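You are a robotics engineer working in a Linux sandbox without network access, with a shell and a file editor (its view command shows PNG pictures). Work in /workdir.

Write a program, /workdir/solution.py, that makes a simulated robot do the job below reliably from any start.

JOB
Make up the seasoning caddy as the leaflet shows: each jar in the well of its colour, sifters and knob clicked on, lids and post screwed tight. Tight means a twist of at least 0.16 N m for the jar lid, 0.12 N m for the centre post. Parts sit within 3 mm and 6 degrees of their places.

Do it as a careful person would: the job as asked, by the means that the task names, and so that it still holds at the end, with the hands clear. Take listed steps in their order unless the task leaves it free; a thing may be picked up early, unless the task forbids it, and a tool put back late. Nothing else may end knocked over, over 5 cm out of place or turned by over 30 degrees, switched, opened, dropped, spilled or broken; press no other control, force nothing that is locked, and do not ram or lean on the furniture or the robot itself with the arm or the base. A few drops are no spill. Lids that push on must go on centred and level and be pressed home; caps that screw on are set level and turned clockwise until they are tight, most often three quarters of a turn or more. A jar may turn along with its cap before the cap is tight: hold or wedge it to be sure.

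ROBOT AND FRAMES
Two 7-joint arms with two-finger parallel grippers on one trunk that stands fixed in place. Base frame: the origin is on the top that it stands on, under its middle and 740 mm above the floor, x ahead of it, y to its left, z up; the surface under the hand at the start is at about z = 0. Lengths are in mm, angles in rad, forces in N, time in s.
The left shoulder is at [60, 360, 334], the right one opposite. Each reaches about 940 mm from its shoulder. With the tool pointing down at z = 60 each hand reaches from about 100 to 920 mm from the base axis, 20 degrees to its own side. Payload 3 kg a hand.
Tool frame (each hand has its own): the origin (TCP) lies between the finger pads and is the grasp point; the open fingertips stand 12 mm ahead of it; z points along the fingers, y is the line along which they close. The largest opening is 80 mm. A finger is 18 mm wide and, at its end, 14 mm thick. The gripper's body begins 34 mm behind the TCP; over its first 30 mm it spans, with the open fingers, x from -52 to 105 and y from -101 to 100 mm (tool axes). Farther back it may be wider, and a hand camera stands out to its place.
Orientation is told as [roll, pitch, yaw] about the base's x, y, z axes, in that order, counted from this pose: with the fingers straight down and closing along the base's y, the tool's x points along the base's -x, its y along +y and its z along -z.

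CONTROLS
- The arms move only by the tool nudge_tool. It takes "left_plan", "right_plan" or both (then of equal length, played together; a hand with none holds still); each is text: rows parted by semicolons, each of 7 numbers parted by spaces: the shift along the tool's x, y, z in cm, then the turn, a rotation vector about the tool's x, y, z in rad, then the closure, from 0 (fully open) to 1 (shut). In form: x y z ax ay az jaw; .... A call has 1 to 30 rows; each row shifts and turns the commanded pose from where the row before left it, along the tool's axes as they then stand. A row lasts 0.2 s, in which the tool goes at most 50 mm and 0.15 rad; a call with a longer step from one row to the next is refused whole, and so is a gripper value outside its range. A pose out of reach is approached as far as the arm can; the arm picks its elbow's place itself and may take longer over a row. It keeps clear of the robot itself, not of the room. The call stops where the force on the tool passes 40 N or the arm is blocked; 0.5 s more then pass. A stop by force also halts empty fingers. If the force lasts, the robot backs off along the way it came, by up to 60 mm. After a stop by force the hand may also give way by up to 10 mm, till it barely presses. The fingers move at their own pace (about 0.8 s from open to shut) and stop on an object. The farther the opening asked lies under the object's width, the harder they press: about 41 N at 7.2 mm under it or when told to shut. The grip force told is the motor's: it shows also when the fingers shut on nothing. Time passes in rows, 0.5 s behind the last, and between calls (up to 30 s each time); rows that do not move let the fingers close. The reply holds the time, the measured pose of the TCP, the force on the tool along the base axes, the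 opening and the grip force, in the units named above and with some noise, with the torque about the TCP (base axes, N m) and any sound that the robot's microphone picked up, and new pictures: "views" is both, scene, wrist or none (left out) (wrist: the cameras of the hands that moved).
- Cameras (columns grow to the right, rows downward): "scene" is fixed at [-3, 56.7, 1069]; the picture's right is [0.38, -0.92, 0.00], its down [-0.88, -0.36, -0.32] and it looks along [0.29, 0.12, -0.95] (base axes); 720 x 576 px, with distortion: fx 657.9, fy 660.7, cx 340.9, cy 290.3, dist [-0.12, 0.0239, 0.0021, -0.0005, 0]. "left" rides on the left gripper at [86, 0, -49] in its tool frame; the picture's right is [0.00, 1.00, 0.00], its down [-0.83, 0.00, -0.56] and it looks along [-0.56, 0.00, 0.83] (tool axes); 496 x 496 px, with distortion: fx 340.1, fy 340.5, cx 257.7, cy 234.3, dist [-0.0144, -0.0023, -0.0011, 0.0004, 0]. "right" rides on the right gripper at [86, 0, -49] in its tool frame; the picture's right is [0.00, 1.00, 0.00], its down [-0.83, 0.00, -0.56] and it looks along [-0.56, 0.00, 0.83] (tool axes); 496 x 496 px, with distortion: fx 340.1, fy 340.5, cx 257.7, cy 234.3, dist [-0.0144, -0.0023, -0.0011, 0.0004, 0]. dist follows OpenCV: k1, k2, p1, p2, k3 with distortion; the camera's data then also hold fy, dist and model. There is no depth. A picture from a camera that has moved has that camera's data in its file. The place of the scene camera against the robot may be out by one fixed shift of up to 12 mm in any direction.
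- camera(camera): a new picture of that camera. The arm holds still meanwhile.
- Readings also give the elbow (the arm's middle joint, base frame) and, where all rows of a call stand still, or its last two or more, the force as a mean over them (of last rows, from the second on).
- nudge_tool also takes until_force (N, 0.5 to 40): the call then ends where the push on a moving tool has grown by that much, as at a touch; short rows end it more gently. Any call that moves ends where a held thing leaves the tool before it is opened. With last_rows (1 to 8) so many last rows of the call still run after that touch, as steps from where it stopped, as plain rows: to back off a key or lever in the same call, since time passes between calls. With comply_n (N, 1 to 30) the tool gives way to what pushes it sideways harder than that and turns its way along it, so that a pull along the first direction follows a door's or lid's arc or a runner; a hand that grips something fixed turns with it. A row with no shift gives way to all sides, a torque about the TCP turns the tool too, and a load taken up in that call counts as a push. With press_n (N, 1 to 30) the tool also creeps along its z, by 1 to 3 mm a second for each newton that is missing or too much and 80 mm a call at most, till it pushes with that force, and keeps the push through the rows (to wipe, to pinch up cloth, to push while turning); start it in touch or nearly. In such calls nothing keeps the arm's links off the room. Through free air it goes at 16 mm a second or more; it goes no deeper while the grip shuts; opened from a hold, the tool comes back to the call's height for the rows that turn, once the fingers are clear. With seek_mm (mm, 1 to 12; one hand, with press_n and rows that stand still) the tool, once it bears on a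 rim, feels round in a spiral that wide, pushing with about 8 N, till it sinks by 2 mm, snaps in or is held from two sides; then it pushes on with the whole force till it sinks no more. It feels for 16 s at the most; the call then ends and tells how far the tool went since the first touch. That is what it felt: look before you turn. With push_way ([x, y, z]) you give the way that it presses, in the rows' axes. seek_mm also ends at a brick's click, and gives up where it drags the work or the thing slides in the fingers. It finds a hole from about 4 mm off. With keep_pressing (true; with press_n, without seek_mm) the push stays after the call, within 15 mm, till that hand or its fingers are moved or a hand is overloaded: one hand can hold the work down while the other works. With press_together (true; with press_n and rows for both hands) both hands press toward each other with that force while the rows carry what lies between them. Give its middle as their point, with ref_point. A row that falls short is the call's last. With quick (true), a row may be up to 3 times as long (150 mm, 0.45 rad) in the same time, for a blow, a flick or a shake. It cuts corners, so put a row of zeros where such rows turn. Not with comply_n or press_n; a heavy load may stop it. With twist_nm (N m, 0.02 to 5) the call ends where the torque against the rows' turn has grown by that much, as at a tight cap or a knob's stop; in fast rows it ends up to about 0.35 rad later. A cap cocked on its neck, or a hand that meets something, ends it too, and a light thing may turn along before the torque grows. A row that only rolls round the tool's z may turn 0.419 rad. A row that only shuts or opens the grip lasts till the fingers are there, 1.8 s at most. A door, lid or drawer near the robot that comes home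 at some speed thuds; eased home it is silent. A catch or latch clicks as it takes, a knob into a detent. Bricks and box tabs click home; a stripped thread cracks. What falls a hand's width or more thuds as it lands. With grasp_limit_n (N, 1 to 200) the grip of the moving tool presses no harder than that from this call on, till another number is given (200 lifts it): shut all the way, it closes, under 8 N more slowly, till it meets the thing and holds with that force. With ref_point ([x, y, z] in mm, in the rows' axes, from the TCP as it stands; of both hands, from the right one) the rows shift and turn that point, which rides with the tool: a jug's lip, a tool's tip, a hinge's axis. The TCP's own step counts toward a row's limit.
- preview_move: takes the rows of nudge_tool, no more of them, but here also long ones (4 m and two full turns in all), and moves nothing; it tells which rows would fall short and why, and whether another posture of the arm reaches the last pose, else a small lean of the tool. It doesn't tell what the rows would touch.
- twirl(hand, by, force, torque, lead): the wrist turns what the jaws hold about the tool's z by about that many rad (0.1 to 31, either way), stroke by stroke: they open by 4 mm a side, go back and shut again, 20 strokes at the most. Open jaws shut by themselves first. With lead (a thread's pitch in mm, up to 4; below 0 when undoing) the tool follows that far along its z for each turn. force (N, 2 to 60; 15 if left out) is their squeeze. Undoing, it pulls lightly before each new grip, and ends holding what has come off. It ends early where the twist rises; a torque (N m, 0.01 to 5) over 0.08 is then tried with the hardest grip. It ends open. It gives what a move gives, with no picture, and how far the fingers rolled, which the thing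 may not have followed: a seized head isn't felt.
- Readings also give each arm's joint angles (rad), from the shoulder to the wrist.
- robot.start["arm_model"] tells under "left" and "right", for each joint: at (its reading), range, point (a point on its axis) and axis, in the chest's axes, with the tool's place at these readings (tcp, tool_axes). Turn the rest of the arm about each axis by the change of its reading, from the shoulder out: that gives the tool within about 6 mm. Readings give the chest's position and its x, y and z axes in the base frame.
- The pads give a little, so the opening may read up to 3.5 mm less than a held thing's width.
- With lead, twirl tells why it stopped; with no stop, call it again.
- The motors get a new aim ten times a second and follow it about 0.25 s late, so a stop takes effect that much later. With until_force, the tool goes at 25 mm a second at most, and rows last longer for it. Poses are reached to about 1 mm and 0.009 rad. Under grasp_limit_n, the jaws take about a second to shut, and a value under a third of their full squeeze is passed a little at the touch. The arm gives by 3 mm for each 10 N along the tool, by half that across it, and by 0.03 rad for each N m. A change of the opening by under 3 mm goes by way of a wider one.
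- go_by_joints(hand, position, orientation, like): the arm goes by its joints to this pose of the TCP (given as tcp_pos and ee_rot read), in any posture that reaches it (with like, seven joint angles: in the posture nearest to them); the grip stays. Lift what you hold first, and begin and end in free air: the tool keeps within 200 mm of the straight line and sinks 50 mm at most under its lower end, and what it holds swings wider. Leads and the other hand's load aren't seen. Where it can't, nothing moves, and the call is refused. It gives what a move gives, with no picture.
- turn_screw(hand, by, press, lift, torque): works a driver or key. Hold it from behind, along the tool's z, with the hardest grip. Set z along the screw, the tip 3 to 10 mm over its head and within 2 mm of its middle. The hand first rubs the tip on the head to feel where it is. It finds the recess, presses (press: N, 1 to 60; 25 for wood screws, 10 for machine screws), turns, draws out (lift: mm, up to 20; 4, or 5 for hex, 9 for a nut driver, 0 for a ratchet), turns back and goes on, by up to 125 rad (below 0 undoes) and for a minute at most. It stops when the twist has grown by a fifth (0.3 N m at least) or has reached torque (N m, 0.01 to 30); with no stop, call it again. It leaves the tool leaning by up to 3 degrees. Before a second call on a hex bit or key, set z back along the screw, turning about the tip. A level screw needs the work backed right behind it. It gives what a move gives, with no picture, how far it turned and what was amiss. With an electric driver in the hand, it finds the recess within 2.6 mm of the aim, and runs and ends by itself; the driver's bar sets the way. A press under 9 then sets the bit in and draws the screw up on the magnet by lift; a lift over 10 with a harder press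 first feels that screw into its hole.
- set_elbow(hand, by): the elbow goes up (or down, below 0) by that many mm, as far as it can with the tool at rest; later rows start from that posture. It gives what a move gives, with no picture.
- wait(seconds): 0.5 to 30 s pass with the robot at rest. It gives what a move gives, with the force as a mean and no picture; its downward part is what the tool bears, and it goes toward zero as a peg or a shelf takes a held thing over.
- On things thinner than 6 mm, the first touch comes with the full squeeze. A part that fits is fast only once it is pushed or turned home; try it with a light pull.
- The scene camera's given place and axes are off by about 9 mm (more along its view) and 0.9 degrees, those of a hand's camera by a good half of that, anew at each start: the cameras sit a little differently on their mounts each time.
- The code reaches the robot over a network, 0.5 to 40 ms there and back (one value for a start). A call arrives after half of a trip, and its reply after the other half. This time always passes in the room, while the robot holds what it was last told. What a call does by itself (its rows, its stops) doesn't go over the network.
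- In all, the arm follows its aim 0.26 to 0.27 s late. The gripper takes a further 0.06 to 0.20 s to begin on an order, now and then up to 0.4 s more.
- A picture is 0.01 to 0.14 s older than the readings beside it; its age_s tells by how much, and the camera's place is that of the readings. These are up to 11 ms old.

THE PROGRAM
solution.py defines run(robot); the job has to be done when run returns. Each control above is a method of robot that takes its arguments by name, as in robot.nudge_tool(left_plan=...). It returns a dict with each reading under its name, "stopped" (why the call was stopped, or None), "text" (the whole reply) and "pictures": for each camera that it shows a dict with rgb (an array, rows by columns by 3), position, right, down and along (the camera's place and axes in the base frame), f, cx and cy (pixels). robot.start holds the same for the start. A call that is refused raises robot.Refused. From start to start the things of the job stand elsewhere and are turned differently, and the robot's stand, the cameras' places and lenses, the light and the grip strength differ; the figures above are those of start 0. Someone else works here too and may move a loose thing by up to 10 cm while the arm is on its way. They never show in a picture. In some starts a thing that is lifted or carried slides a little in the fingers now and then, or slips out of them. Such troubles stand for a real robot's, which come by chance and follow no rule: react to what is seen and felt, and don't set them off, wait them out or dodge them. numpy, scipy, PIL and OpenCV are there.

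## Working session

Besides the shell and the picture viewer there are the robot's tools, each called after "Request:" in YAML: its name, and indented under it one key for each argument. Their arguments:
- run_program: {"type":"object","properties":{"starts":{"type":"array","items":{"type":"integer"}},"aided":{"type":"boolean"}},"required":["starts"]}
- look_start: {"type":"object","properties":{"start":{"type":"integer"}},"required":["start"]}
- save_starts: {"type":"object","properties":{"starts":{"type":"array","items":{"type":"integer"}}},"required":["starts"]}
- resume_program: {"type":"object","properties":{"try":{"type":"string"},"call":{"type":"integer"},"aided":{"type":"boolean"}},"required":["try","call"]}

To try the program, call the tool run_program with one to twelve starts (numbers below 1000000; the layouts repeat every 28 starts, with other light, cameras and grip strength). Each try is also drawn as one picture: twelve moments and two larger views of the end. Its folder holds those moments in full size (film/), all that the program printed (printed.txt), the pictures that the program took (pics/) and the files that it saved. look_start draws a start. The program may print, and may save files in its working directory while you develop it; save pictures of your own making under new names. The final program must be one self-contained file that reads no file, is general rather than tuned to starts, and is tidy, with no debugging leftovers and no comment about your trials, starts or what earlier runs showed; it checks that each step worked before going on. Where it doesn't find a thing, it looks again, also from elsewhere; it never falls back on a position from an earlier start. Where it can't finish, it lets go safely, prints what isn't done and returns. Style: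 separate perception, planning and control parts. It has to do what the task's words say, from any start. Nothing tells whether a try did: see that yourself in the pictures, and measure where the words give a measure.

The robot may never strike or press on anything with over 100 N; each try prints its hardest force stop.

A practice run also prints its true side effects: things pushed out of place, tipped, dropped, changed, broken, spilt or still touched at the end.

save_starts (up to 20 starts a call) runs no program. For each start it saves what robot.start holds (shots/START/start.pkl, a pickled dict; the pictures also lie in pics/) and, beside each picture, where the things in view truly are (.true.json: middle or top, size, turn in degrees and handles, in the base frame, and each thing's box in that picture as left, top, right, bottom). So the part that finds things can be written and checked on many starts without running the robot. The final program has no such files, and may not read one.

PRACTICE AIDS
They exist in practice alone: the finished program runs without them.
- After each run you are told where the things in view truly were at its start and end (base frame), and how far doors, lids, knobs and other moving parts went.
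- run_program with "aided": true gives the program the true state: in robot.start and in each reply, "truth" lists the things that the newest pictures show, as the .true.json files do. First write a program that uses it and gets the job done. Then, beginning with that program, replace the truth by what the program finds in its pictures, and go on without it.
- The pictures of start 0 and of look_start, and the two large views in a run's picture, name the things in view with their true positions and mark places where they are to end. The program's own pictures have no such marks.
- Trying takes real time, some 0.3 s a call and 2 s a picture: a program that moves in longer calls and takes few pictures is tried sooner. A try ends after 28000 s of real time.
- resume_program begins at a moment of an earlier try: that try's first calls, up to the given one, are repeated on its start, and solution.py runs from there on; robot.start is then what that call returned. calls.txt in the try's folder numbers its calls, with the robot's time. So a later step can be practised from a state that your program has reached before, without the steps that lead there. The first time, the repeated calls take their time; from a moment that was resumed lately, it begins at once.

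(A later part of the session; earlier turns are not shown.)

```bash
cd /workdir; ls; wc -l src/*.py dev/*.py; cat src/s0_head.py src/s1_shapes.py
```

```text
dev
pics
runs
shots
solution.py
src
start0
   110 src/s0_head.py
   149 src/s1_shapes.py
   201 src/s2a_view.py
   116 src/s2b_colour.py
   112 src/s2c_table.py
    98 src/s2d_parts.py
   303 src/s3_arm.py
    28 src/s4_look.py
    70 src/s5_rig.py
    47 dev/c1.py
    69 dev/collect.py
    94 dev/ctl0.py
    30 dev/k0.py
    63 dev/kin.py
    19 dev/lib.py
    14 dev/mont.py
    45 dev/p0.py
    27 dev/p1.py
    54 dev/p2.py
    11 dev/p3.py
    30 dev/p4.py
    37 dev/p5.py
    13 dev/p6.py
    20 dev/p7.py
    22 dev/p8.py
     9 dev/sheet.py
    16 dev/t1.py
    19 dev/t2.py
    16 dev/t3.py
    15 dev/t4.py
    18 dev/t5.py
    13 dev/v0.py
    47 dev/v1.py
  1935 total
"""Make up the seasoning caddy: jars into their wells, then sifters, lids, centre post and knob.

Lengths are in mm, angles in rad, forces in N.  A pose is a 4 x 4 matrix in the base frame.  A part's own
frame has its origin in the middle of its foot and z along its axis.
"""
import heapq
from dataclasses import dataclass, field
from functools import lru_cache, partial

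import cv2
import numpy as np
from scipy import ndimage
from scipy.optimize import least_squares
from scipy.spatial import cKDTree
from scipy.spatial.transform import Rotation

HANDS = ("left", "right")
UP = np.array([0.0, 0.0, 1.0])
TURN = 2 * np.pi


class Trouble(Exception):
    """A step did not work out; the caller may look again and try another way."""


# ======================================================================================================
# Geometry
# ======================================================================================================

def _spin(angle, i, j):
    angle = np.asarray(angle, float)
    pose = np.zeros(angle.shape + (4, 4)) + np.eye(4)
    pose[..., i, i] = pose[..., j, j] = np.cos(angle)
    pose[..., j, i] = np.sin(angle)
    pose[..., i, j] = -np.sin(angle)
    return pose


def rot_x(angle):
    return _spin(angle, 1, 2)


def rot_y(angle):
    return _spin(angle, 2, 0)


def rot_z(angle):
    return _spin(angle, 0, 1)


def shift(vector):
    vector = np.asarray(vector, float)
    pose = np.zeros(vector.shape[:-1] + (4, 4)) + np.eye(4)
    pose[..., :3, 3] = vector
    return pose


def twist(vector):
    """The pose of a shift (first three numbers) with a rotation vector (last three)."""
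    vector = np.asarray(vector, float)
    pose = shift(vector[..., :3])
    pose[..., :3, :3] = Rotation.from_rotvec(vector[..., 3:]).as_matrix()
    return pose


def untwist(pose):
    return np.concatenate([pose[..., :3, 3], Rotation.from_matrix(pose[..., :3, :3]).as_rotvec()], -1)


def inverse(pose):
    return np.linalg.inv(pose)


def place(pose, points):
    """Points (n, 3) carried by one pose or by a stack of poses."""
    return points @ np.swapaxes(pose[..., :3, :3], -1, -2) + pose[..., None, :3, 3]


def length(vectors):
    return np.linalg.norm(vectors, axis=-1)


def unit(vectors):
    return vectors / np.maximum(length(vectors), 1e-9)[..., None]


def wrap(angle):
    return (angle + np.pi) % TURN - np.pi


def lean(pose):
    """How far a pose's z axis is from pointing up."""
    return np.arccos(np.clip(pose[..., 2, 2], -1, 1))


def grid(*axes):
    return np.stack(np.meshgrid(*axes, indexing="ij"), -1).reshape(-1, len(axes)).astype(float)


TOOL_DOWN = np.diag([-1.0, 1.0, -1.0, 1.0])


def pose_from_reading(position, angles):
    return shift(position) @ rot_z(angles[2]) @ rot_y(angles[1]) @ rot_x(angles[0]) @ TOOL_DOWN


def angles_of(tool):
    return Rotation.from_matrix((tool @ TOOL_DOWN)[:3, :3]).as_euler("xyz")




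# ======================================================================================================
# The parts
# ======================================================================================================

COLOURS = ("red", "yellow", "green", "purple", "blue")      # anticlockwise round the caddy
WELL_CIRCLE, WELL_HALF, WELL_FLOOR, CADDY_TOP = 72.0, 22.8, 10.0, 27.9


def rounded_square(points, half, corner):
    """Signed distance of points from a square with rounded corners; a circle if `corner` equals `half`."""
    beyond = abs(points[..., :2]) - np.asarray(half - corner)[..., None]
    return length(np.maximum(beyond, 0)) + np.minimum(beyond.max(-1), 0) - corner


class Shape:
    """A solid of stacked rings, sampled into coloured patches and into edges.

    A ring is (z, half width, corner radius or None if round, sharp, material up to the next ring); they
    run from the middle of the foot outwards, up, and in to the middle of the top.
    """

    SIDES = 40

    def __init__(self, rings):
        sizes, sharp, materials = [], [], []
        for ring, after in zip(rings, rings[1:] + rings[-1:]):
            first, last = (np.array([z, half, corner or half]) for z, half, corner, *_ in (ring, after))
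            steps = int(length((last - first)[:2]) / 7) + 1
            sizes += list(np.linspace(first, last, steps + 1)[:-1])
            sharp += [ring[3]] + [False] * (steps - 1)
            materials += [ring[4]] * steps
        z, half, corner = np.array(sizes).T[..., None]
        outer = np.flatnonzero(half > 1e-6)
        self.profile = [values[outer, 0] for values in (z + 1e-4 * np.arange(len(z))[:, None], half, corner)]
        self.height, self.half_width = z.max(), half.max()
        self.square = bool((corner < half).any())

        angle = np.arange(self.SIDES) * TURN / self.SIDES
        outward, radius = np.c_[np.cos(angle), np.sin(angle)], half + 0 * angle
        for _ in range(8):
            radius = radius - rounded_square(radius[..., None] * outward, half, corner)
        mesh = np.dstack([radius[..., None] * outward, z + 0 * angle])
        beside = np.roll(mesh, -1, 1)
        faces = np.cross(beside[1:] - mesh[:-1], mesh[1:] - beside[:-1]) / 2
        normals = unit(faces)
        chosen = grid(range(len(faces)), range(self.SIDES)).sum(1) % 3 == 0
        self.points = ((mesh + beside)[:-1] + (mesh + beside)[1:]).reshape(-1, 3)[chosen] / 4
        self.areas = 3 * faces.reshape(-1, 3)[chosen]
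        self.materials = np.repeat(materials[:-1], self.SIDES)[chosen]
        self.cloud = mesh[outer].reshape(-1, 3)

        along_rings = [mesh[1:-1], beside[1:-1], normals[:-1], normals[1:]]
        across_rings = [mesh[:-1], mesh[1:], normals, np.roll(normals, 1, 1)]
        self.edges = np.concatenate([np.stack(e, 2).reshape(-1, 4, 3) for e in (along_rings, across_rings)])
        self.sharp = np.r_[np.repeat(sharp[1:-1], self.SIDES), np.zeros(normals[..., 0].size, bool)]

    def mark(self, corners, step=6.0):
        """Adds the outline of something level that is seen from above."""
        for first, second in zip(corners, np.roll(corners, -1, 0)):
            ends = np.linspace(first, second, int(length(second - first) / step) + 2)
            self.edges = np.concatenate([self.edges, [[a, b, UP, UP] for a, b in zip(ends, ends[1:])]])
            self.sharp = np.r_[self.sharp, np.ones(len(ends) - 1, bool)]

    def paint(self, points, area, material):
        """Adds level patches of another material."""
        self.points = np.concatenate([self.points, points])
        self.areas = np.concatenate([self.areas, np.tile(UP * area / len(points), (len(points), 1))])
        self.materials = np.r_[self.materials, [material] * len(points)]

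    def contains(self, points, skin):
        """Whether points lie deeper than `skin` inside."""
        z = points[..., 2]
        half, corner = (np.interp(z + skin, self.profile[0], sizes) for sizes in self.profile[1:])
        return (rounded_square(points, half, corner) < -skin) & (z > skin) & (z < self.height - skin)

    def balls(self):
        """Balls along the axis that roughly fill the solid."""
        z = np.linspace(0, self.height, int(self.height / 12) + 3)[1:-1]
        return np.c_[0 * z, 0 * z, z, np.interp(z, *self.profile[:2]) * (1.25 if self.square else 1.05)]


def jar_shape(colour):
    spice = colour + " spice"
    return Shape([(0, 0, None, False, spice), (0, 20, 4, False, spice), (1.5, 21.6, 5, False, spice),
                  (33, 21.9, 5, True, colour), (66.3, 21.9, 5, True, spice), (74, 21.3, 5, False, spice),
                  (81, 18.2, None, False, "glass"), (82.3, 19.5, None, False, "glass"),
                  (87.6, 19.1, None, False, "glass"), (90.3, 17.2, None, False, "glass"),
                  (95.4, 17.1, None, True, "glass"), (95.4, 15, None, False, spice), (95.4, 0, None, False, spice)])


def turned_shape(*bands, sharp=()):
    """A round solid from bands of a material and its pairs of height and radius; `sharp` pairs are creases."""
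    return Shape([(*pair, None, pair in sharp, material) for material, *pairs in bands for pair in pairs])


def well_pose(colour):
    """Where a jar stands in the caddy's frame."""
    return rot_z(COLOURS.index(colour) * TURN / 5) @ shift([WELL_CIRCLE, 0, WELL_FLOOR])


def caddy_shape():
    shape = turned_shape(("wood", (0, 0), (0, 112.7), (CADDY_TOP, 112.7), (CADDY_TOP, 3), (40, 3), (40, 0)))
    shape.points, shape.areas, shape.materials = shape.points[:0], shape.areas[:0], shape.materials[:0]
    stud = length(shape.edges[:, 0, :2]) < 4
    shape.sharp, shape.edges = shape.sharp[stud], shape.edges[stud]
    square, top = np.array([[1, 1, 0], [-1, 1, 0], [-1, -1, 0], [1, -1, 0]]), CADDY_TOP - WELL_FLOOR
    for colour in COLOURS:
        well = well_pose(colour)
        shape.mark(place(well, square * WELL_HALF + [0, 0, top]))
        shape.mark(place(well, square * [5, 17, 0] + [31, 0, top]))
        shape.paint(place(well, grid([-14, -5, 5, 14], [-14, -5, 5, 14], [3])), 1400, colour)
        shape.paint(place(well, grid([29, 33], [-12, 0, 12], [top])), 340, colour)
    return shape


SHAPES = {
    "caddy": caddy_shape(),
    "sifter": turned_shape(("white", (0, 0), (0, 19.2), (7.3, 19.4), (8.6, 18.6), (8.6, 0))),
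    "lid": turned_shape(("black", (0, 0), (0, 23.5), (20.6, 22.3), (20.6, 0)), sharp=[(20.6, 22.3)]),
    "post": turned_shape(("brown", (0, 0), (0, 17), (6, 17), (8.2, 11), (125.3, 10.9)),
                         ("steel", (125.3, 6), (135.5, 5.9), (136.5, 4.5), (136.5, 0)), sharp=[(125.3, 10.9)]),
    "knob": turned_shape(("hole", (0, 0)), ("brown", (0, 6.3), (0, 16), (12, 19), (16, 19), (20, 18.2), (24, 15.5),
                                            (27, 9.5), (29, 0)), sharp=[(0, 6.3)]),
    **{colour + " jar": jar_shape(colour) for colour in COLOURS}}
NEEDED = {**{name: 1 for name in SHAPES}, "sifter": 5, "lid": 5}


@dataclass(eq=False)
class Part:
    name: str
    pose: np.ndarray
    views: list = field(default_factory=list)       # pictures that show it where it is now

    @property
    def shape(self):
        return SHAPES[self.name]

    @property
    def kind(self):
        return self.name.split()[-1]

    @property
    def middle(self):
        return place(self.pose, UP[None] * self.shape.height / 2)[0]

    def cloud(self):
        return place(self.pose, self.shape.cloud)
```

```bash
cd /workdir; cat src/s2a_view.py src/s2b_colour.py
```

```text
# ======================================================================================================
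# Perception: pictures
# ======================================================================================================

def given_pose(picture):
    pose = shift(picture["position"])
    axes = np.stack([picture[axis] for axis in ("right", "down", "along")], 1)
    pose[:3, :3] = Rotation.from_matrix(axes).as_matrix()
    return pose


@dataclass(eq=False)
class Camera:
    """What is learnt about one hand's camera."""
    mount: np.ndarray                                               # its given pose in the tool frame
    error: np.ndarray = field(default_factory=lambda: np.zeros(6))  # how it really sits, as a twist
    cast: np.ndarray = None                                         # the table's hue as it shows it


class View:
    """One picture of a hand's camera, freed of distortion."""

    def __init__(self, picture, camera):
        self.camera, self.given = camera, given_pose(picture)
        self.focal = np.array([picture["f"], picture.get("fy", picture["f"])])
        self.centre = np.array([picture["cx"], picture["cy"]])
        matrix = np.diag([*self.focal, 1])
        matrix[:2, 2] = self.centre
        self.size = np.array(picture["rgb"].shape[1::-1])
        maps = cv2.initUndistortRectifyMap(matrix, np.array(picture.get("dist", np.zeros(5)), float), None, matrix,
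                                           self.size.tolist(), cv2.CV_32FC1)
        self.rgb = cv2.remap(np.ascontiguousarray(picture["rgb"], np.uint8), *maps, cv2.INTER_CUBIC,
                             borderMode=cv2.BORDER_REPLICATE)
        self.fixed_depth = np.full(self.size[::-1] // 2 + 1, np.inf, np.float32)

    @property
    def pose(self):
        return self.given @ twist(self.camera.error)

    def pixels(self, seen):
        """Pixels of points in the camera's frame, and whether they are in the picture."""
        pixels = seen[..., :2] / np.maximum(seen[..., 2:], 1) * self.focal + self.centre
        inside = ((pixels > 3) & (pixels < self.size - 4)).all(-1) & (seen[..., 2] > 20)
        return np.where(inside[..., None], pixels, 0), inside

    def depth_with(self, balls):
        """A half-size picture of how far off the robot and these balls are."""
        centres = place(inverse(self.pose), balls[:, :3])
        depth = np.full_like(self.fixed_depth, np.inf)
        for index in np.argsort(-centres[:, 2]):
            (x, y, z), radius = centres[index], balls[index, 3]
            if z > radius + 5 and max(abs(x), abs(y)) < z + 2 * radius:
                centre = (np.array([x, y]) / z * self.focal + self.centre) / 2
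                size = self.focal[0] / 2 * radius / np.sqrt(z * z - radius * radius)
                stretch = length(centres[index]) / np.sqrt(z * z - radius * radius)
                cv2.ellipse(depth, (centre, (2 * size * stretch, 2 * size), np.degrees(np.arctan2(y, x))), z, -1)
        return np.minimum(depth, self.fixed_depth)

    def shows(self, seen, depth):
        """Pixels of points in the camera's frame, and whether nothing in the depth picture hides them."""
        pixels, inside = self.pixels(seen)
        column, row = np.moveaxis((pixels / 2 + 0.5).astype(int), -1, 0)
        return pixels, inside & (seen[..., 2] < depth[row, column])

    def rays(self, pixels):
        return unit(np.c_[(pixels - self.centre) / self.focal, np.ones(len(pixels))])


# ======================================================================================================
# Perception: exact poses from edges, and how the cameras sit
# ======================================================================================================

CAMERA_SPREAD = np.array([5, 5, 5, 0.008, 0.008, 0.008])


def visible_edges(shape, pose, view, depth):
    """The outline and the creases of a shape as a view shows them: ends in the camera's frame."""
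    to_camera = inverse(view.pose) @ pose
    eye = inverse(to_camera)[:3, 3]
    middles = shape.edges[:, :2].mean(1)
    rays = unit(eye - middles)
    facing = np.einsum("nki,ni->nk", shape.edges[:, 2:], rays)
    index = np.flatnonzero((facing.prod(1) < 0) | shape.sharp & (facing.max(1) > 0.15))
    towards_eye = middles[index, None] + rays[index, None] * np.geomspace(2, 140, 16)[:, None]
    index = index[~shape.contains(towards_eye, 0.3).any(1)]
    index = index[view.shows(place(to_camera, middles[index]), depth)[1]]
    return place(to_camera, shape.edges[index, 0]), place(to_camera, shape.edges[index, 1])


def edge_misses(view, first, second, reach):
    """Looks across each edge for the nearest clear step in colour.

    Returns the edges' middles, how each one's pixel offset grows with a shift of it, the offsets, weights.
    """
    middles = (first + second) / 2
    pixels = view.pixels(middles)[0]
    along = (second[:, :2] / second[:, 2:] - first[:, :2] / first[:, 2:]) * view.focal
    weights = np.minimum(length(along) / 5, 1)
    along = unit(along)
    across = along[:, ::-1] * [1, -1]
    offsets = np.arange(-reach - 1.5, reach + 1.6, 0.5)
    spots = pixels[:, None] + offsets[:, None] * across[:, None]
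    profile = sum(cv2.remap(view.rgb, (spots + side * along[:, None]).astype(np.float32), None, cv2.INTER_LINEAR,
                            borderMode=cv2.BORDER_REPLICATE).astype(np.float32) for side in (-1.2, 0, 1.2)) / 3
    profile = ndimage.gaussian_filter1d(profile, 1.0, axis=1)
    steps = (profile[:, 2:] - profile[:, :-2]) / (profile.mean((1, 2), keepdims=True) + 12)
    strength = length(steps) + 1.5 * length(steps - steps.mean(2, keepdims=True))
    before, here, after = strength[:, :-2], strength[:, 1:-1], strength[:, 2:]
    offsets = offsets[2:-2]
    merit = np.sqrt(here) * ((here >= before) & (here >= after)) * np.exp(-(offsets / (reach + 0.5)) ** 2)
    best = np.arange(len(merit)), merit.argmax(1)
    before, here, after = before[best], here[best], after[best]
    misses = offsets[best[1]] + 0.25 * (after - before) / np.maximum(2 * here - before - after, 1e-6)
    clarity = np.clip((here - 0.03) / 0.12, 0, 1) * (merit[best] > 0)
    slope = across * view.focal / middles[:, 2:]
    slope = np.c_[slope, -(slope * middles[:, :2]).sum(1) / middles[:, 2]]
    return middles, slope, np.where(clarity > 0, misses, reach), weights, clarity


def fit_edges(sightings, spreads, cameras=(), reaches=(5, 4, 3, 2, 2)):
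    """Moves parts, and the given cameras on their mounts, until the parts' edges lie on those in the pictures.

    `sightings` maps each part to pairs of a view and its depth picture.  `spreads` maps each part to a
    6 x 6 matrix whose columns are the shifts and turns (base axes, about its middle) that it may well make.
    Returns for each part the share of its edges that was found.
    """
    parts, cameras = list(sightings), list(cameras)
    moved = np.r_[np.zeros(6 * len(parts)), *[camera.error / CAMERA_SPREAD for camera in cameras]]
    for reach in reaches:
        normal, pull, support = np.eye(len(moved)), -moved, {}
        for index, part in enumerate(parts):
            found = total = 1e-6
            for view, depth in sightings[part]:
                first, second = visible_edges(part.shape, part.pose, view, depth)
                if not len(first):
                    continue
                middles, slope, misses, weights, clarity = edge_misses(view, first, second, reach)
                found += weights @ ((abs(misses) < 1.2) & (clarity > 0))
                total += weights.sum()
                pose, rows = view.pose, np.zeros((len(misses), len(moved)))
                outer = slope @ pose[:3, :3].T
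                lever = place(pose, middles) - part.middle
                rows[:, 6 * index:6 * index + 6] = np.c_[outer, np.cross(lever, outer)] @ spreads[part]
                if view.camera in cameras:
                    start = 6 * (len(parts) + cameras.index(view.camera))
                    rows[:, start:start + 6] = -np.c_[slope, np.cross(middles, slope)] * CAMERA_SPREAD
                weights = weights * clarity / (1 + (misses / (0.3 * reach)) ** 2)
                normal += rows.T @ (rows * weights[:, None])
                pull += rows.T @ (weights * misses)
            support[part] = found / total
        step = np.linalg.solve(normal, pull)
        moved += step
        for part, change in zip(parts, step.reshape(-1, 6)):
            part.pose = shift(part.middle) @ twist(spreads[part] @ change) @ shift(-part.middle) @ part.pose
        for camera, change in zip(cameras, step.reshape(-1, 6)[len(parts):]):
            camera.error = camera.error + change * CAMERA_SPREAD
    return support


def matched_rays(views):
    """Rows of two views' indices and the rays along which both see the same speck of texture."""
    sift, matcher, features, rows = cv2.SIFT_create(500, contrastThreshold=0.02), cv2.BFMatcher(), [], []
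    for view in views:
        grey = cv2.cvtColor(view.rgb, cv2.COLOR_RGB2GRAY)
        clear = cv2.resize(np.uint8(view.fixed_depth > 200), grey.shape[::-1])
        keys, descriptors = sift.detectAndCompute(np.uint8(np.clip(75 * np.log(grey / 8 + 0.75), 0, 255)), clear)
        features.append((view.rays(np.array([key.pt for key in keys]).reshape(-1, 2) - 0.25), descriptors))
    for i, j in zip(*np.triu_indices(len(views), 1)):
        apart = length(views[i].given[:3, 3] - views[j].given[:3, 3])
        if 30 < apart < 600 and min(len(features[i][0]), len(features[j][0])) > 1:
            for best, second in matcher.knnMatch(features[i][1], features[j][1], k=2):
                if best.distance < 0.75 * second.distance:
                    rows.append([i, j, *features[i][0][best.queryIdx], *features[j][0][best.trainIdx]])
    return np.array(rows).reshape(-1, 8)


def align_cameras(views, cameras):
    """A first measure of how the cameras sit: rays to the same speck must meet."""
    rows = matched_rays(views)
    given = np.array([view.given for view in views])
    owner = [cameras.index(view.camera) for view in views]

    def meet(errors):
        poses = given @ twist(errors.reshape(-1, 6) * CAMERA_SPREAD)[owner]
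        first, second = poses[rows[:, 0].astype(int)], poses[rows[:, 1].astype(int)]
        one = np.einsum("nij,nj->ni", first[:, :3, :3], rows[:, 2:5])
        other = np.einsum("nij,nj->ni", second[:, :3, :3], rows[:, 5:])
        base, normal = second[:, :3, 3] - first[:, :3, 3], np.cross(one, other)
        ranges = np.array([(np.cross(base, ray) * normal).sum(1) for ray in (other, one)])
        ranges /= (normal ** 2).sum(1) + 1e-9
        return views[0].focal[0] * (base * unit(normal)).sum(1) / np.maximum(np.hypot(*ranges), 1), ranges

    errors = np.zeros(6 * len(cameras))
    misses, ranges = meet(errors)
    rows = rows[(abs(misses) < 15) & ((ranges > 80) & (ranges < 900)).all(0)]
    for scale in (4, 1.5, 0.5, 0.3):
        errors = least_squares(lambda x: np.r_[meet(x)[0], 0.3 * x], errors, loss="cauchy", f_scale=scale).x
    for camera, error in zip(cameras, errors.reshape(-1, 6)):
        camera.error = error * CAMERA_SPREAD


# ======================================================================================================
# Perception: colours
# ======================================================================================================

# Hue (degrees) and saturation in the plane of log(R/G), log(B/G); their scatter along and across; the log
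# of the brightness against the surroundings, and its scatter.
MATERIALS = {
    "wood": (-57, 0.42, 0.06, 0.018, 0.0, 0.16), "beige": (-62, 0.22, 0.035, 0.014, 0.0, 0.16),
    "teal": (-170, 0.42, 0.05, 0.035, 0.0, 0.16), "paper": (-58, 0.08, 0.045, 0.02, 0.1, 0.35),
    "white": (-61, 0.08, 0.045, 0.03, 0.55, 0.25), "black": (-49, 0.1, 0.09, 0.07, -0.8, 0.4),
    "brown": (-47, 0.52, 0.11, 0.035, -0.75, 0.32), "glass": (-59, 0.16, 0.07, 0.03, 0.05, 0.4),
    "steel": (-49, 0.14, 0.14, 0.03, -0.3, 0.5), "hole": (-47, 0.45, 0.25, 0.08, -1.5, 0.45),
    "red": (-13, 0.95, 0.3, 0.11, -0.4, 0.4), "red spice": (-20, 0.75, 0.3, 0.09, -0.4, 0.4),
    "yellow": (-78, 1.3, 0.45, 0.08, -0.1, 0.3), "yellow spice": (-64, 0.95, 0.35, 0.09, -0.2, 0.3),
    "green": (-124, 0.73, 0.25, 0.14, -0.4, 0.4), "green spice": (-90, 0.45, 0.15, 0.08, -0.4, 0.4),
    "purple": (46, 0.58, 0.22, 0.11, -0.45, 0.35), "purple spice": (-66, 0.34, 0.08, 0.035, -0.05, 0.4),
    "blue": (113, 0.45, 0.19, 0.08, -0.4, 0.35), "blue spice": (-50, 0.18, 0.08, 0.045, -0.7, 0.4),
}
FLOORS = ("wood", "beige", "teal")


def tint(material):
    hue, saturation = MATERIALS[material][:2]
    return saturation * np.array([np.cos(np.radians(hue)), np.sin(np.radians(hue))])


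def chroma(rgb):
    logs = np.log(cv2.GaussianBlur(rgb.astype(np.float32), (0, 0), 0.7) + 4)
    return logs[..., ::2] - logs[..., 1:2]


def colour_cast(views):
    """How far a camera's colours are off, going by the table's wood."""
    hues = np.concatenate([chroma(view.rgb)[::6, ::6].reshape(-1, 2) for view in views]) - tint("wood")
    cast = np.zeros(2)
    for reach in (0.14, 0.1, 0.08, 0.06, 0.06):
        cast = np.r_[hues[length(hues - cast) < reach], [cast]].mean(0)
    return cast


@lru_cache(maxsize=40)
def colour_features(view):
    """Chroma, and brightness against the surroundings, for every second pixel."""
    pose = view.pose
    distance = np.clip(pose[2, 3] / max(-pose[2, 2], 0.3), 160, 600)
    grey = cv2.GaussianBlur(view.rgb, (0, 0), 0.7)[::2, ::2].mean(2)
    around = cv2.medianBlur(np.uint8(grey), 2 * int(28 * view.focal[0] / distance) + 1)
    hues = chroma(view.rgb)[::2, ::2] - view.camera.cast
    return np.dstack([hues, np.log((grey + 4) / (around + 4.0))]).astype(np.float32)


def likelihood(features, material, use_brightness=True):
    _, saturation, along, across, brightness, scatter = MATERIALS[material]
    axis = unit(tint(material)).astype(np.float32)
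    squares = ((features[..., :2] @ axis - saturation) / along) ** 2 + (
        features[..., 1::-1] @ (axis * np.float32([1, -1])) / across) ** 2
    if use_brightness:
        squares = squares + ((features[..., 2] - brightness) / scatter) ** 2
    return (1 + squares / 6) ** -4.5 / (16 * along * across * (scatter if use_brightness else 0.4))


@lru_cache(maxsize=40)
def background(view):
    return sum(likelihood(colour_features(view), floor) for floor in FLOORS) / 3 + 0.05


@lru_cache(maxsize=400)
def evidence(view, material):
    """From -1 to 1: whether each pixel shows this material rather than a floor or anything else."""
    odds = likelihood(colour_features(view), material) / background(view)
    return np.float16(np.clip(np.log(odds + 1e-6) / 2.5, -1, 1))


@lru_cache(maxsize=40)
def floor_shares(view):
    """For each pixel the chance that it shows wood, beige or teal, whatever the shade."""
    chances = np.dstack([likelihood(colour_features(view), name, False) for name in (*FLOORS, "paper")])
    return np.float16(chances[..., :3] / (chances.sum(2, keepdims=True) + 0.3))


def sample(view, depth, seen, image):
    """A half-size image's values at points in the camera's frame, and which of the points are in sight."""
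    pixels, shown = view.shows(seen, depth)
    column, row = np.moveaxis((pixels / 2 + 0.5).astype(int), -1, 0)
    return image[row, column], shown


def colour_score(shape, poses, sights):
    """For each pose: the visible area (mm2, over all views) weighed by its evidence, and that area itself."""
    score, area = np.zeros((2, len(poses)))
    for view, depth in sights:
        to_camera = np.float32(inverse(view.pose) @ poses)
        seen = place(to_camera, np.float32(shape.points))
        facing = -np.einsum("pni,pni->pn", np.float32(shape.areas) @ to_camera[:, :3, :3].swapaxes(1, 2), unit(seen))
        for material in set(shape.materials):
            chosen = shape.materials == material
            values, shown = sample(view, depth, seen[:, chosen], evidence(view, material))
            weights = np.maximum(facing[:, chosen], 0) * shown
            score += (weights * values).sum(1)
            area += weights.sum(1)
    return score, area


def climb(score, poses, spread, rng, settle=None, rounds=6, keep=5, brood=14):
    """The best pose found by varying the best ones again and again; `spread` is in base axes."""
    values = score(poses)
    for scale in 0.65 ** np.arange(rounds):
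        best = np.argsort(-values)[:keep]
        parents = np.repeat(poses[best], brood, 0)
        centres = shift(parents[:, :3, 3])
        young = centres @ twist(rng.normal(size=(len(parents), 6)) * spread * scale) @ inverse(centres) @ parents
        young = settle(young) if settle else young
        poses, values = np.concatenate([poses[best], young]), np.r_[values[best], score(young)]
    return poses[values.argmax()], values.max()
```

```bash
cd /workdir; cat src/s2c_table.py src/s2d_parts.py
```

```text
# ======================================================================================================
# Perception: the table, its boards, the walls and the leaflets
# ======================================================================================================

BOARD = 8.0                                 # thickness of the cutting boards
PAGE_HALF, PAGE_SLOPE, STAND_DEPTH = 210.0, np.array([139.0, 0, 264]), 193.0


class TableMap:
    """A plan of the table: which floor each cell has, as far as it has been seen."""

    STEP = 8.0
    XS, YS = np.arange(-140, 1000, STEP), np.arange(-1200, 1300, STEP)

    def __init__(self):
        self.cells = grid(self.XS, self.YS, [BOARD / 2])
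        self.sums = np.zeros((len(self.cells), 4))

    def add(self, view, depth):
        shares, shown = sample(view, depth, place(inverse(view.pose), self.cells), floor_shares(view))
        weights = shown * (length(self.cells - view.pose[:3, 3]) < 800)
        self.sums += np.c_[shares, np.ones(len(shares))] * weights[:, None]

    def floors(self):
        """For each cell the index of its floor, or -1."""
        shares = self.sums[:, :3] / np.maximum(self.sums[:, 3:], 1)
        return np.where(shares.sum(1) > 0.5, shares.argmax(1), -1).reshape(len(self.XS), -1)

    def extent(self):
        """How far the table is known to go: back, left and right."""
        wood = ndimage.binary_opening(self.floors() == 0, np.ones((5, 5))) & (self.XS[:, None] > 100)
        xs, ys = self.XS[wood.sum(1) > 14], self.YS[wood[self.XS < 480].sum(0) > 10]
        return (xs.max(), ys.max(), ys.min()) if len(xs) and len(ys) else (0.0, 0.0, 0.0)

    def heights(self):
        """The floor's height in each cell.  A board is a rectangle, whatever stands on it."""
        back, left, _ = self.extent()
        floors = np.where((self.XS[:, None] < back - 30) & (self.YS < left - 30), self.floors(), -1)
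        mask = np.zeros(floors.shape, np.uint8)
        for floor in (1, 2):
            patches, count = ndimage.label(ndimage.binary_opening(floors == floor, np.ones((4, 4))))
            if count:
                largest = patches == 1 + np.bincount(patches.ravel())[1:].argmax()
                corners = cv2.boxPoints(cv2.minAreaRect(np.float32(np.argwhere(largest)[:, ::-1])))
                cv2.fillConvexPoly(mask, np.round(corners).astype(np.int32), 1)
        return BOARD * mask

    def lookup(self, plan, points):
        index = np.round((points[..., :2] - [self.XS[0], self.YS[0]]) / self.STEP).astype(int)
        return plan[tuple(np.moveaxis(np.clip(index, 0, np.array(plan.shape) - 1), -1, 0))]


def leaflet_points(pose):
    page = grid(np.linspace(0, 1, 28), np.linspace(-PAGE_HALF, PAGE_HALF, 39))
    sides = grid(np.linspace(0, STAND_DEPTH, 17), [-PAGE_HALF, -150, 150, PAGE_HALF], np.arange(0, 265, 12))
    behind = (sides[:, 0] >= sides[:, 2] * PAGE_SLOPE[0] / PAGE_SLOPE[2]) & (
        (abs(sides[:, 1]) < PAGE_HALF) | (sides[:, 2] == 0))
    return place(pose, np.r_[page[:, :1] * PAGE_SLOPE + page[:, 1:] * [0, 1, 0], sides[behind]])


def find_leaflets(views, extent, rng):
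    """Poses (middle of the front foot, x pointing back) of the leaflets on their stands."""
    def outline(margin):
        rise, half = np.linspace(0.03, 0.9, 12)[:, None] * PAGE_SLOPE, PAGE_HALF - margin
        foot = grid([margin], np.linspace(-200, 200, 24), [1.9 * max(margin, 0)])
        return np.r_[foot, rise + [0, half, 0], rise - [0, half, 0]]

    def score(poses, margins):
        total = np.zeros(len(poses))
        for view in views:
            to_camera = np.float32(inverse(view.pose) @ poses)
            bare = 1 - floor_shares(view).sum(2, dtype=np.float32)
            for margin in margins:
                inner, shown = sample(view, view.fixed_depth, place(to_camera, outline(margin)),
                                      evidence(view, "paper") > 0)
                outer, also = sample(view, view.fixed_depth, place(to_camera, outline(-margin)), bare)
                total += ((inner * (1 - outer) - 0.5 * (1 - inner)) * (shown & also)).sum(1) / len(margins)
        return total

    back, left, right = extent
    x, y, yaw = grid(np.arange(340, back - 150, 40), np.arange(right, left - 150, 50), [-0.5, -0.25, 0, 0.25, 0.5]).T
    starts = shift(np.c_[x, y, 0 * x]) @ rot_z(yaw)
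    rough, found = score(starts, [30]), []
    for _ in range(3):
        if not len(rough) or rough.max() < -1e5:
            break
        pose, _ = climb(partial(score, margins=[8, 24]), starts[np.argsort(-rough)[:12]], [20, 25, 0, 0, 0, 0.12],
                        rng, rounds=4, brood=10)
        pose, value = climb(partial(score, margins=[3, 6]), pose[None], [6, 8, 0, 0, 0, 0.03], rng, rounds=4, brood=8)
        rough[abs(starts[:, 1, 3] - pose[1, 3]) < 2 * PAGE_HALF] = -1e6
        if value > 20 and all(abs(pose[1, 3] - other[1, 3]) > 400 for other in found):
            found.append(pose)
    return found


def find_clutter(sights, extent):
    """Points of low things that are no known part: no view shows a floor there, and some show a thing."""
    back, left, right = extent
    points = grid(np.arange(-60, back - 15, 10), np.arange(right + 15, left - 15, 10), np.arange(8, 130, 15))
    free, filled = np.zeros((2, len(points)))
    for view, depth in sights:
        floor = cv2.dilate(floor_shares(view).sum(2, dtype=np.float32), np.ones((2, 2))) > 0.25
        kinds = np.where(np.isfinite(depth[:len(floor), :floor.shape[1]]), 0, np.where(floor, 1, 2))
        kind, shown = sample(view, depth, place(inverse(view.pose), points), kinds)
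        free += shown & (kind == 1)
        filled += shown & (kind == 2)
    solid = ((filled >= 2) & (filled > 4 * free)).reshape(len(np.unique(points[:, 0])), -1, 9)
    patches, _ = ndimage.label(solid, np.ones((3, 3, 3)))
    grounded = np.flatnonzero(np.bincount(patches[..., :2].ravel())[1:] >= 5) + 1
    return points[np.isin(patches, grounded).ravel()]


# ======================================================================================================
# Perception: finding the parts
# ======================================================================================================

ANY_WAY = np.diag([5, 5, 4, 0.15, 0.15, 0.15])
SLIDING = np.diag([4, 4, 0.1, 0, 0, 0.1])


def resting_ways(name):
    """The turns in which a loose part may lie."""
    shape, kind = SHAPES[name], name.split()[-1]
    if kind == "caddy":
        return rot_z(np.arange(36) * TURN / 36)
    ways = [rot_z(np.arange(3 if shape.square else 1) * np.pi / 6)]
    if kind in ("jar", "post"):
        ways.append(rot_z(np.arange(20) * TURN / 20) @ rot_y(np.pi / 2))
    if kind == "knob":
        ways.append(rot_x([np.pi]))
    return np.concatenate(ways)


def likely_places(name, sights, cells, count):
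    """Where in a plan of cells (rows, columns, xy) the colours of a part show from most sides."""
    material, heights = {"sifter": ("white", [12]), "lid": ("black", [20]), "knob": ("brown", [18]),
                         "post": ("brown", [16, 70]), "caddy": ("purple", [20])}.get(
        name, (name.split()[0], [25, 52]))
    peaks = []
    for height in heights:
        points = np.dstack([cells, np.full(cells.shape[:2], height)]).reshape(-1, 3)
        total, seen = np.zeros((2, len(points)))
        for view, depth in sights:
            values, shown = sample(view, depth, place(inverse(view.pose), points), evidence(view, material))
            total += (1 + values) * shown
            seen += shown
        plan = ndimage.gaussian_filter((total / (seen + 0.5)).reshape(cells.shape[:2]), 1.0)
        best = (plan == ndimage.maximum_filter(plan, 9)) & (plan > 0.55)
        peaks += zip(plan[best], cells[best])
    places = []
    for _, cell in sorted(peaks, key=lambda peak: -peak[0]):
        if all(length(cell - other) > 22 for other in places):
            places.append(cell)
    return places[:count]


def in_sight(point, sights, most):
    """The nearest of the sights that show a point."""
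    seen = [place(inverse(view.pose), point[None]) for view, _ in sights]
    order = sorted(range(len(sights)), key=lambda index: length(seen[index][0]))
    return [sights[i] for i in order if sights[i][0].shows(seen[i] * 0.85, sights[i][1])[1][0]][:most]


def search_pose(name, starts, sights, spread, rng):
    """The pose of a loose part, near one of the starts, that its colours support best."""
    shape = SHAPES[name]
    centre = shift(UP * shape.height / 2)

    def settle(poses):
        lowest = (poses[:, 2, :3] @ (shape.cloud[::2] - centre[:3, 3]).T).min(1) + poses[:, 2, 3]
        return shift((np.clip(lowest, 0, 0 if name == "caddy" else BOARD) - lowest)[:, None] * UP) @ poses

    def score(poses):
        return colour_score(shape, poses @ inverse(centre), sights)[0]

    return climb(score, settle(starts @ centre), spread, rng, settle)[0] @ inverse(centre)


def grade(part, sights, spread, reaches=(5, 4, 3, 2, 2)):
    """Fits a part to its edges.  Returns how well edges and colours bear it out: above 0 it is there."""
    support = fit_edges({part: sights}, {part: spread}, reaches=reaches)[part]
    (score,), (area,) = colour_score(part.shape, part.pose[None], sights)
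    part.debug = (round(support, 2), round(score / (area + 300), 2), int(area))
    return support + score / (area + 300) - 0.75


def identify(name, spot, sights, rng):
    """The best fit of a part of this name near a spot, and its grade."""
    shape, best = SHAPES[name], (-np.inf, None)
    sights = in_sight(np.r_[spot, 25], sights, 6)
    if not sights:
        return best
    ways = resting_ways(name)
    for tilt in np.unique(lean(ways).round(2)):
        turns = ways[lean(ways).round(2) == tilt]
        if name == "caddy":
            starts = shift(np.r_[spot, 0]) @ turns @ inverse(well_pose("purple"))
        else:
            along = np.arange(-48, 49, 16) if name == "post" and tilt else [0]
            starts = turns[:, None] @ shift(grid([0], [0], along) - UP * shape.height / 2)
            starts = (shift(grid([-8, 0, 8], [-8, 0, 8], [0]) + [*spot, 0])[:, None] @ starts.reshape(-1, 4, 4))
        rocking = 0 if name == "caddy" else 0.04 if name == "post" else 0.1
        spread = [5, 5, 4, rocking, rocking, 0.15]
        part = Part(name, search_pose(name, starts.reshape(-1, 4, 4), sights, spread, rng))
        value = grade(part, sights, SLIDING if name == "caddy" else ANY_WAY, (4, 3, 3, 2, 2))
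        if value > best[0]:
            best = value, part
    return best
```

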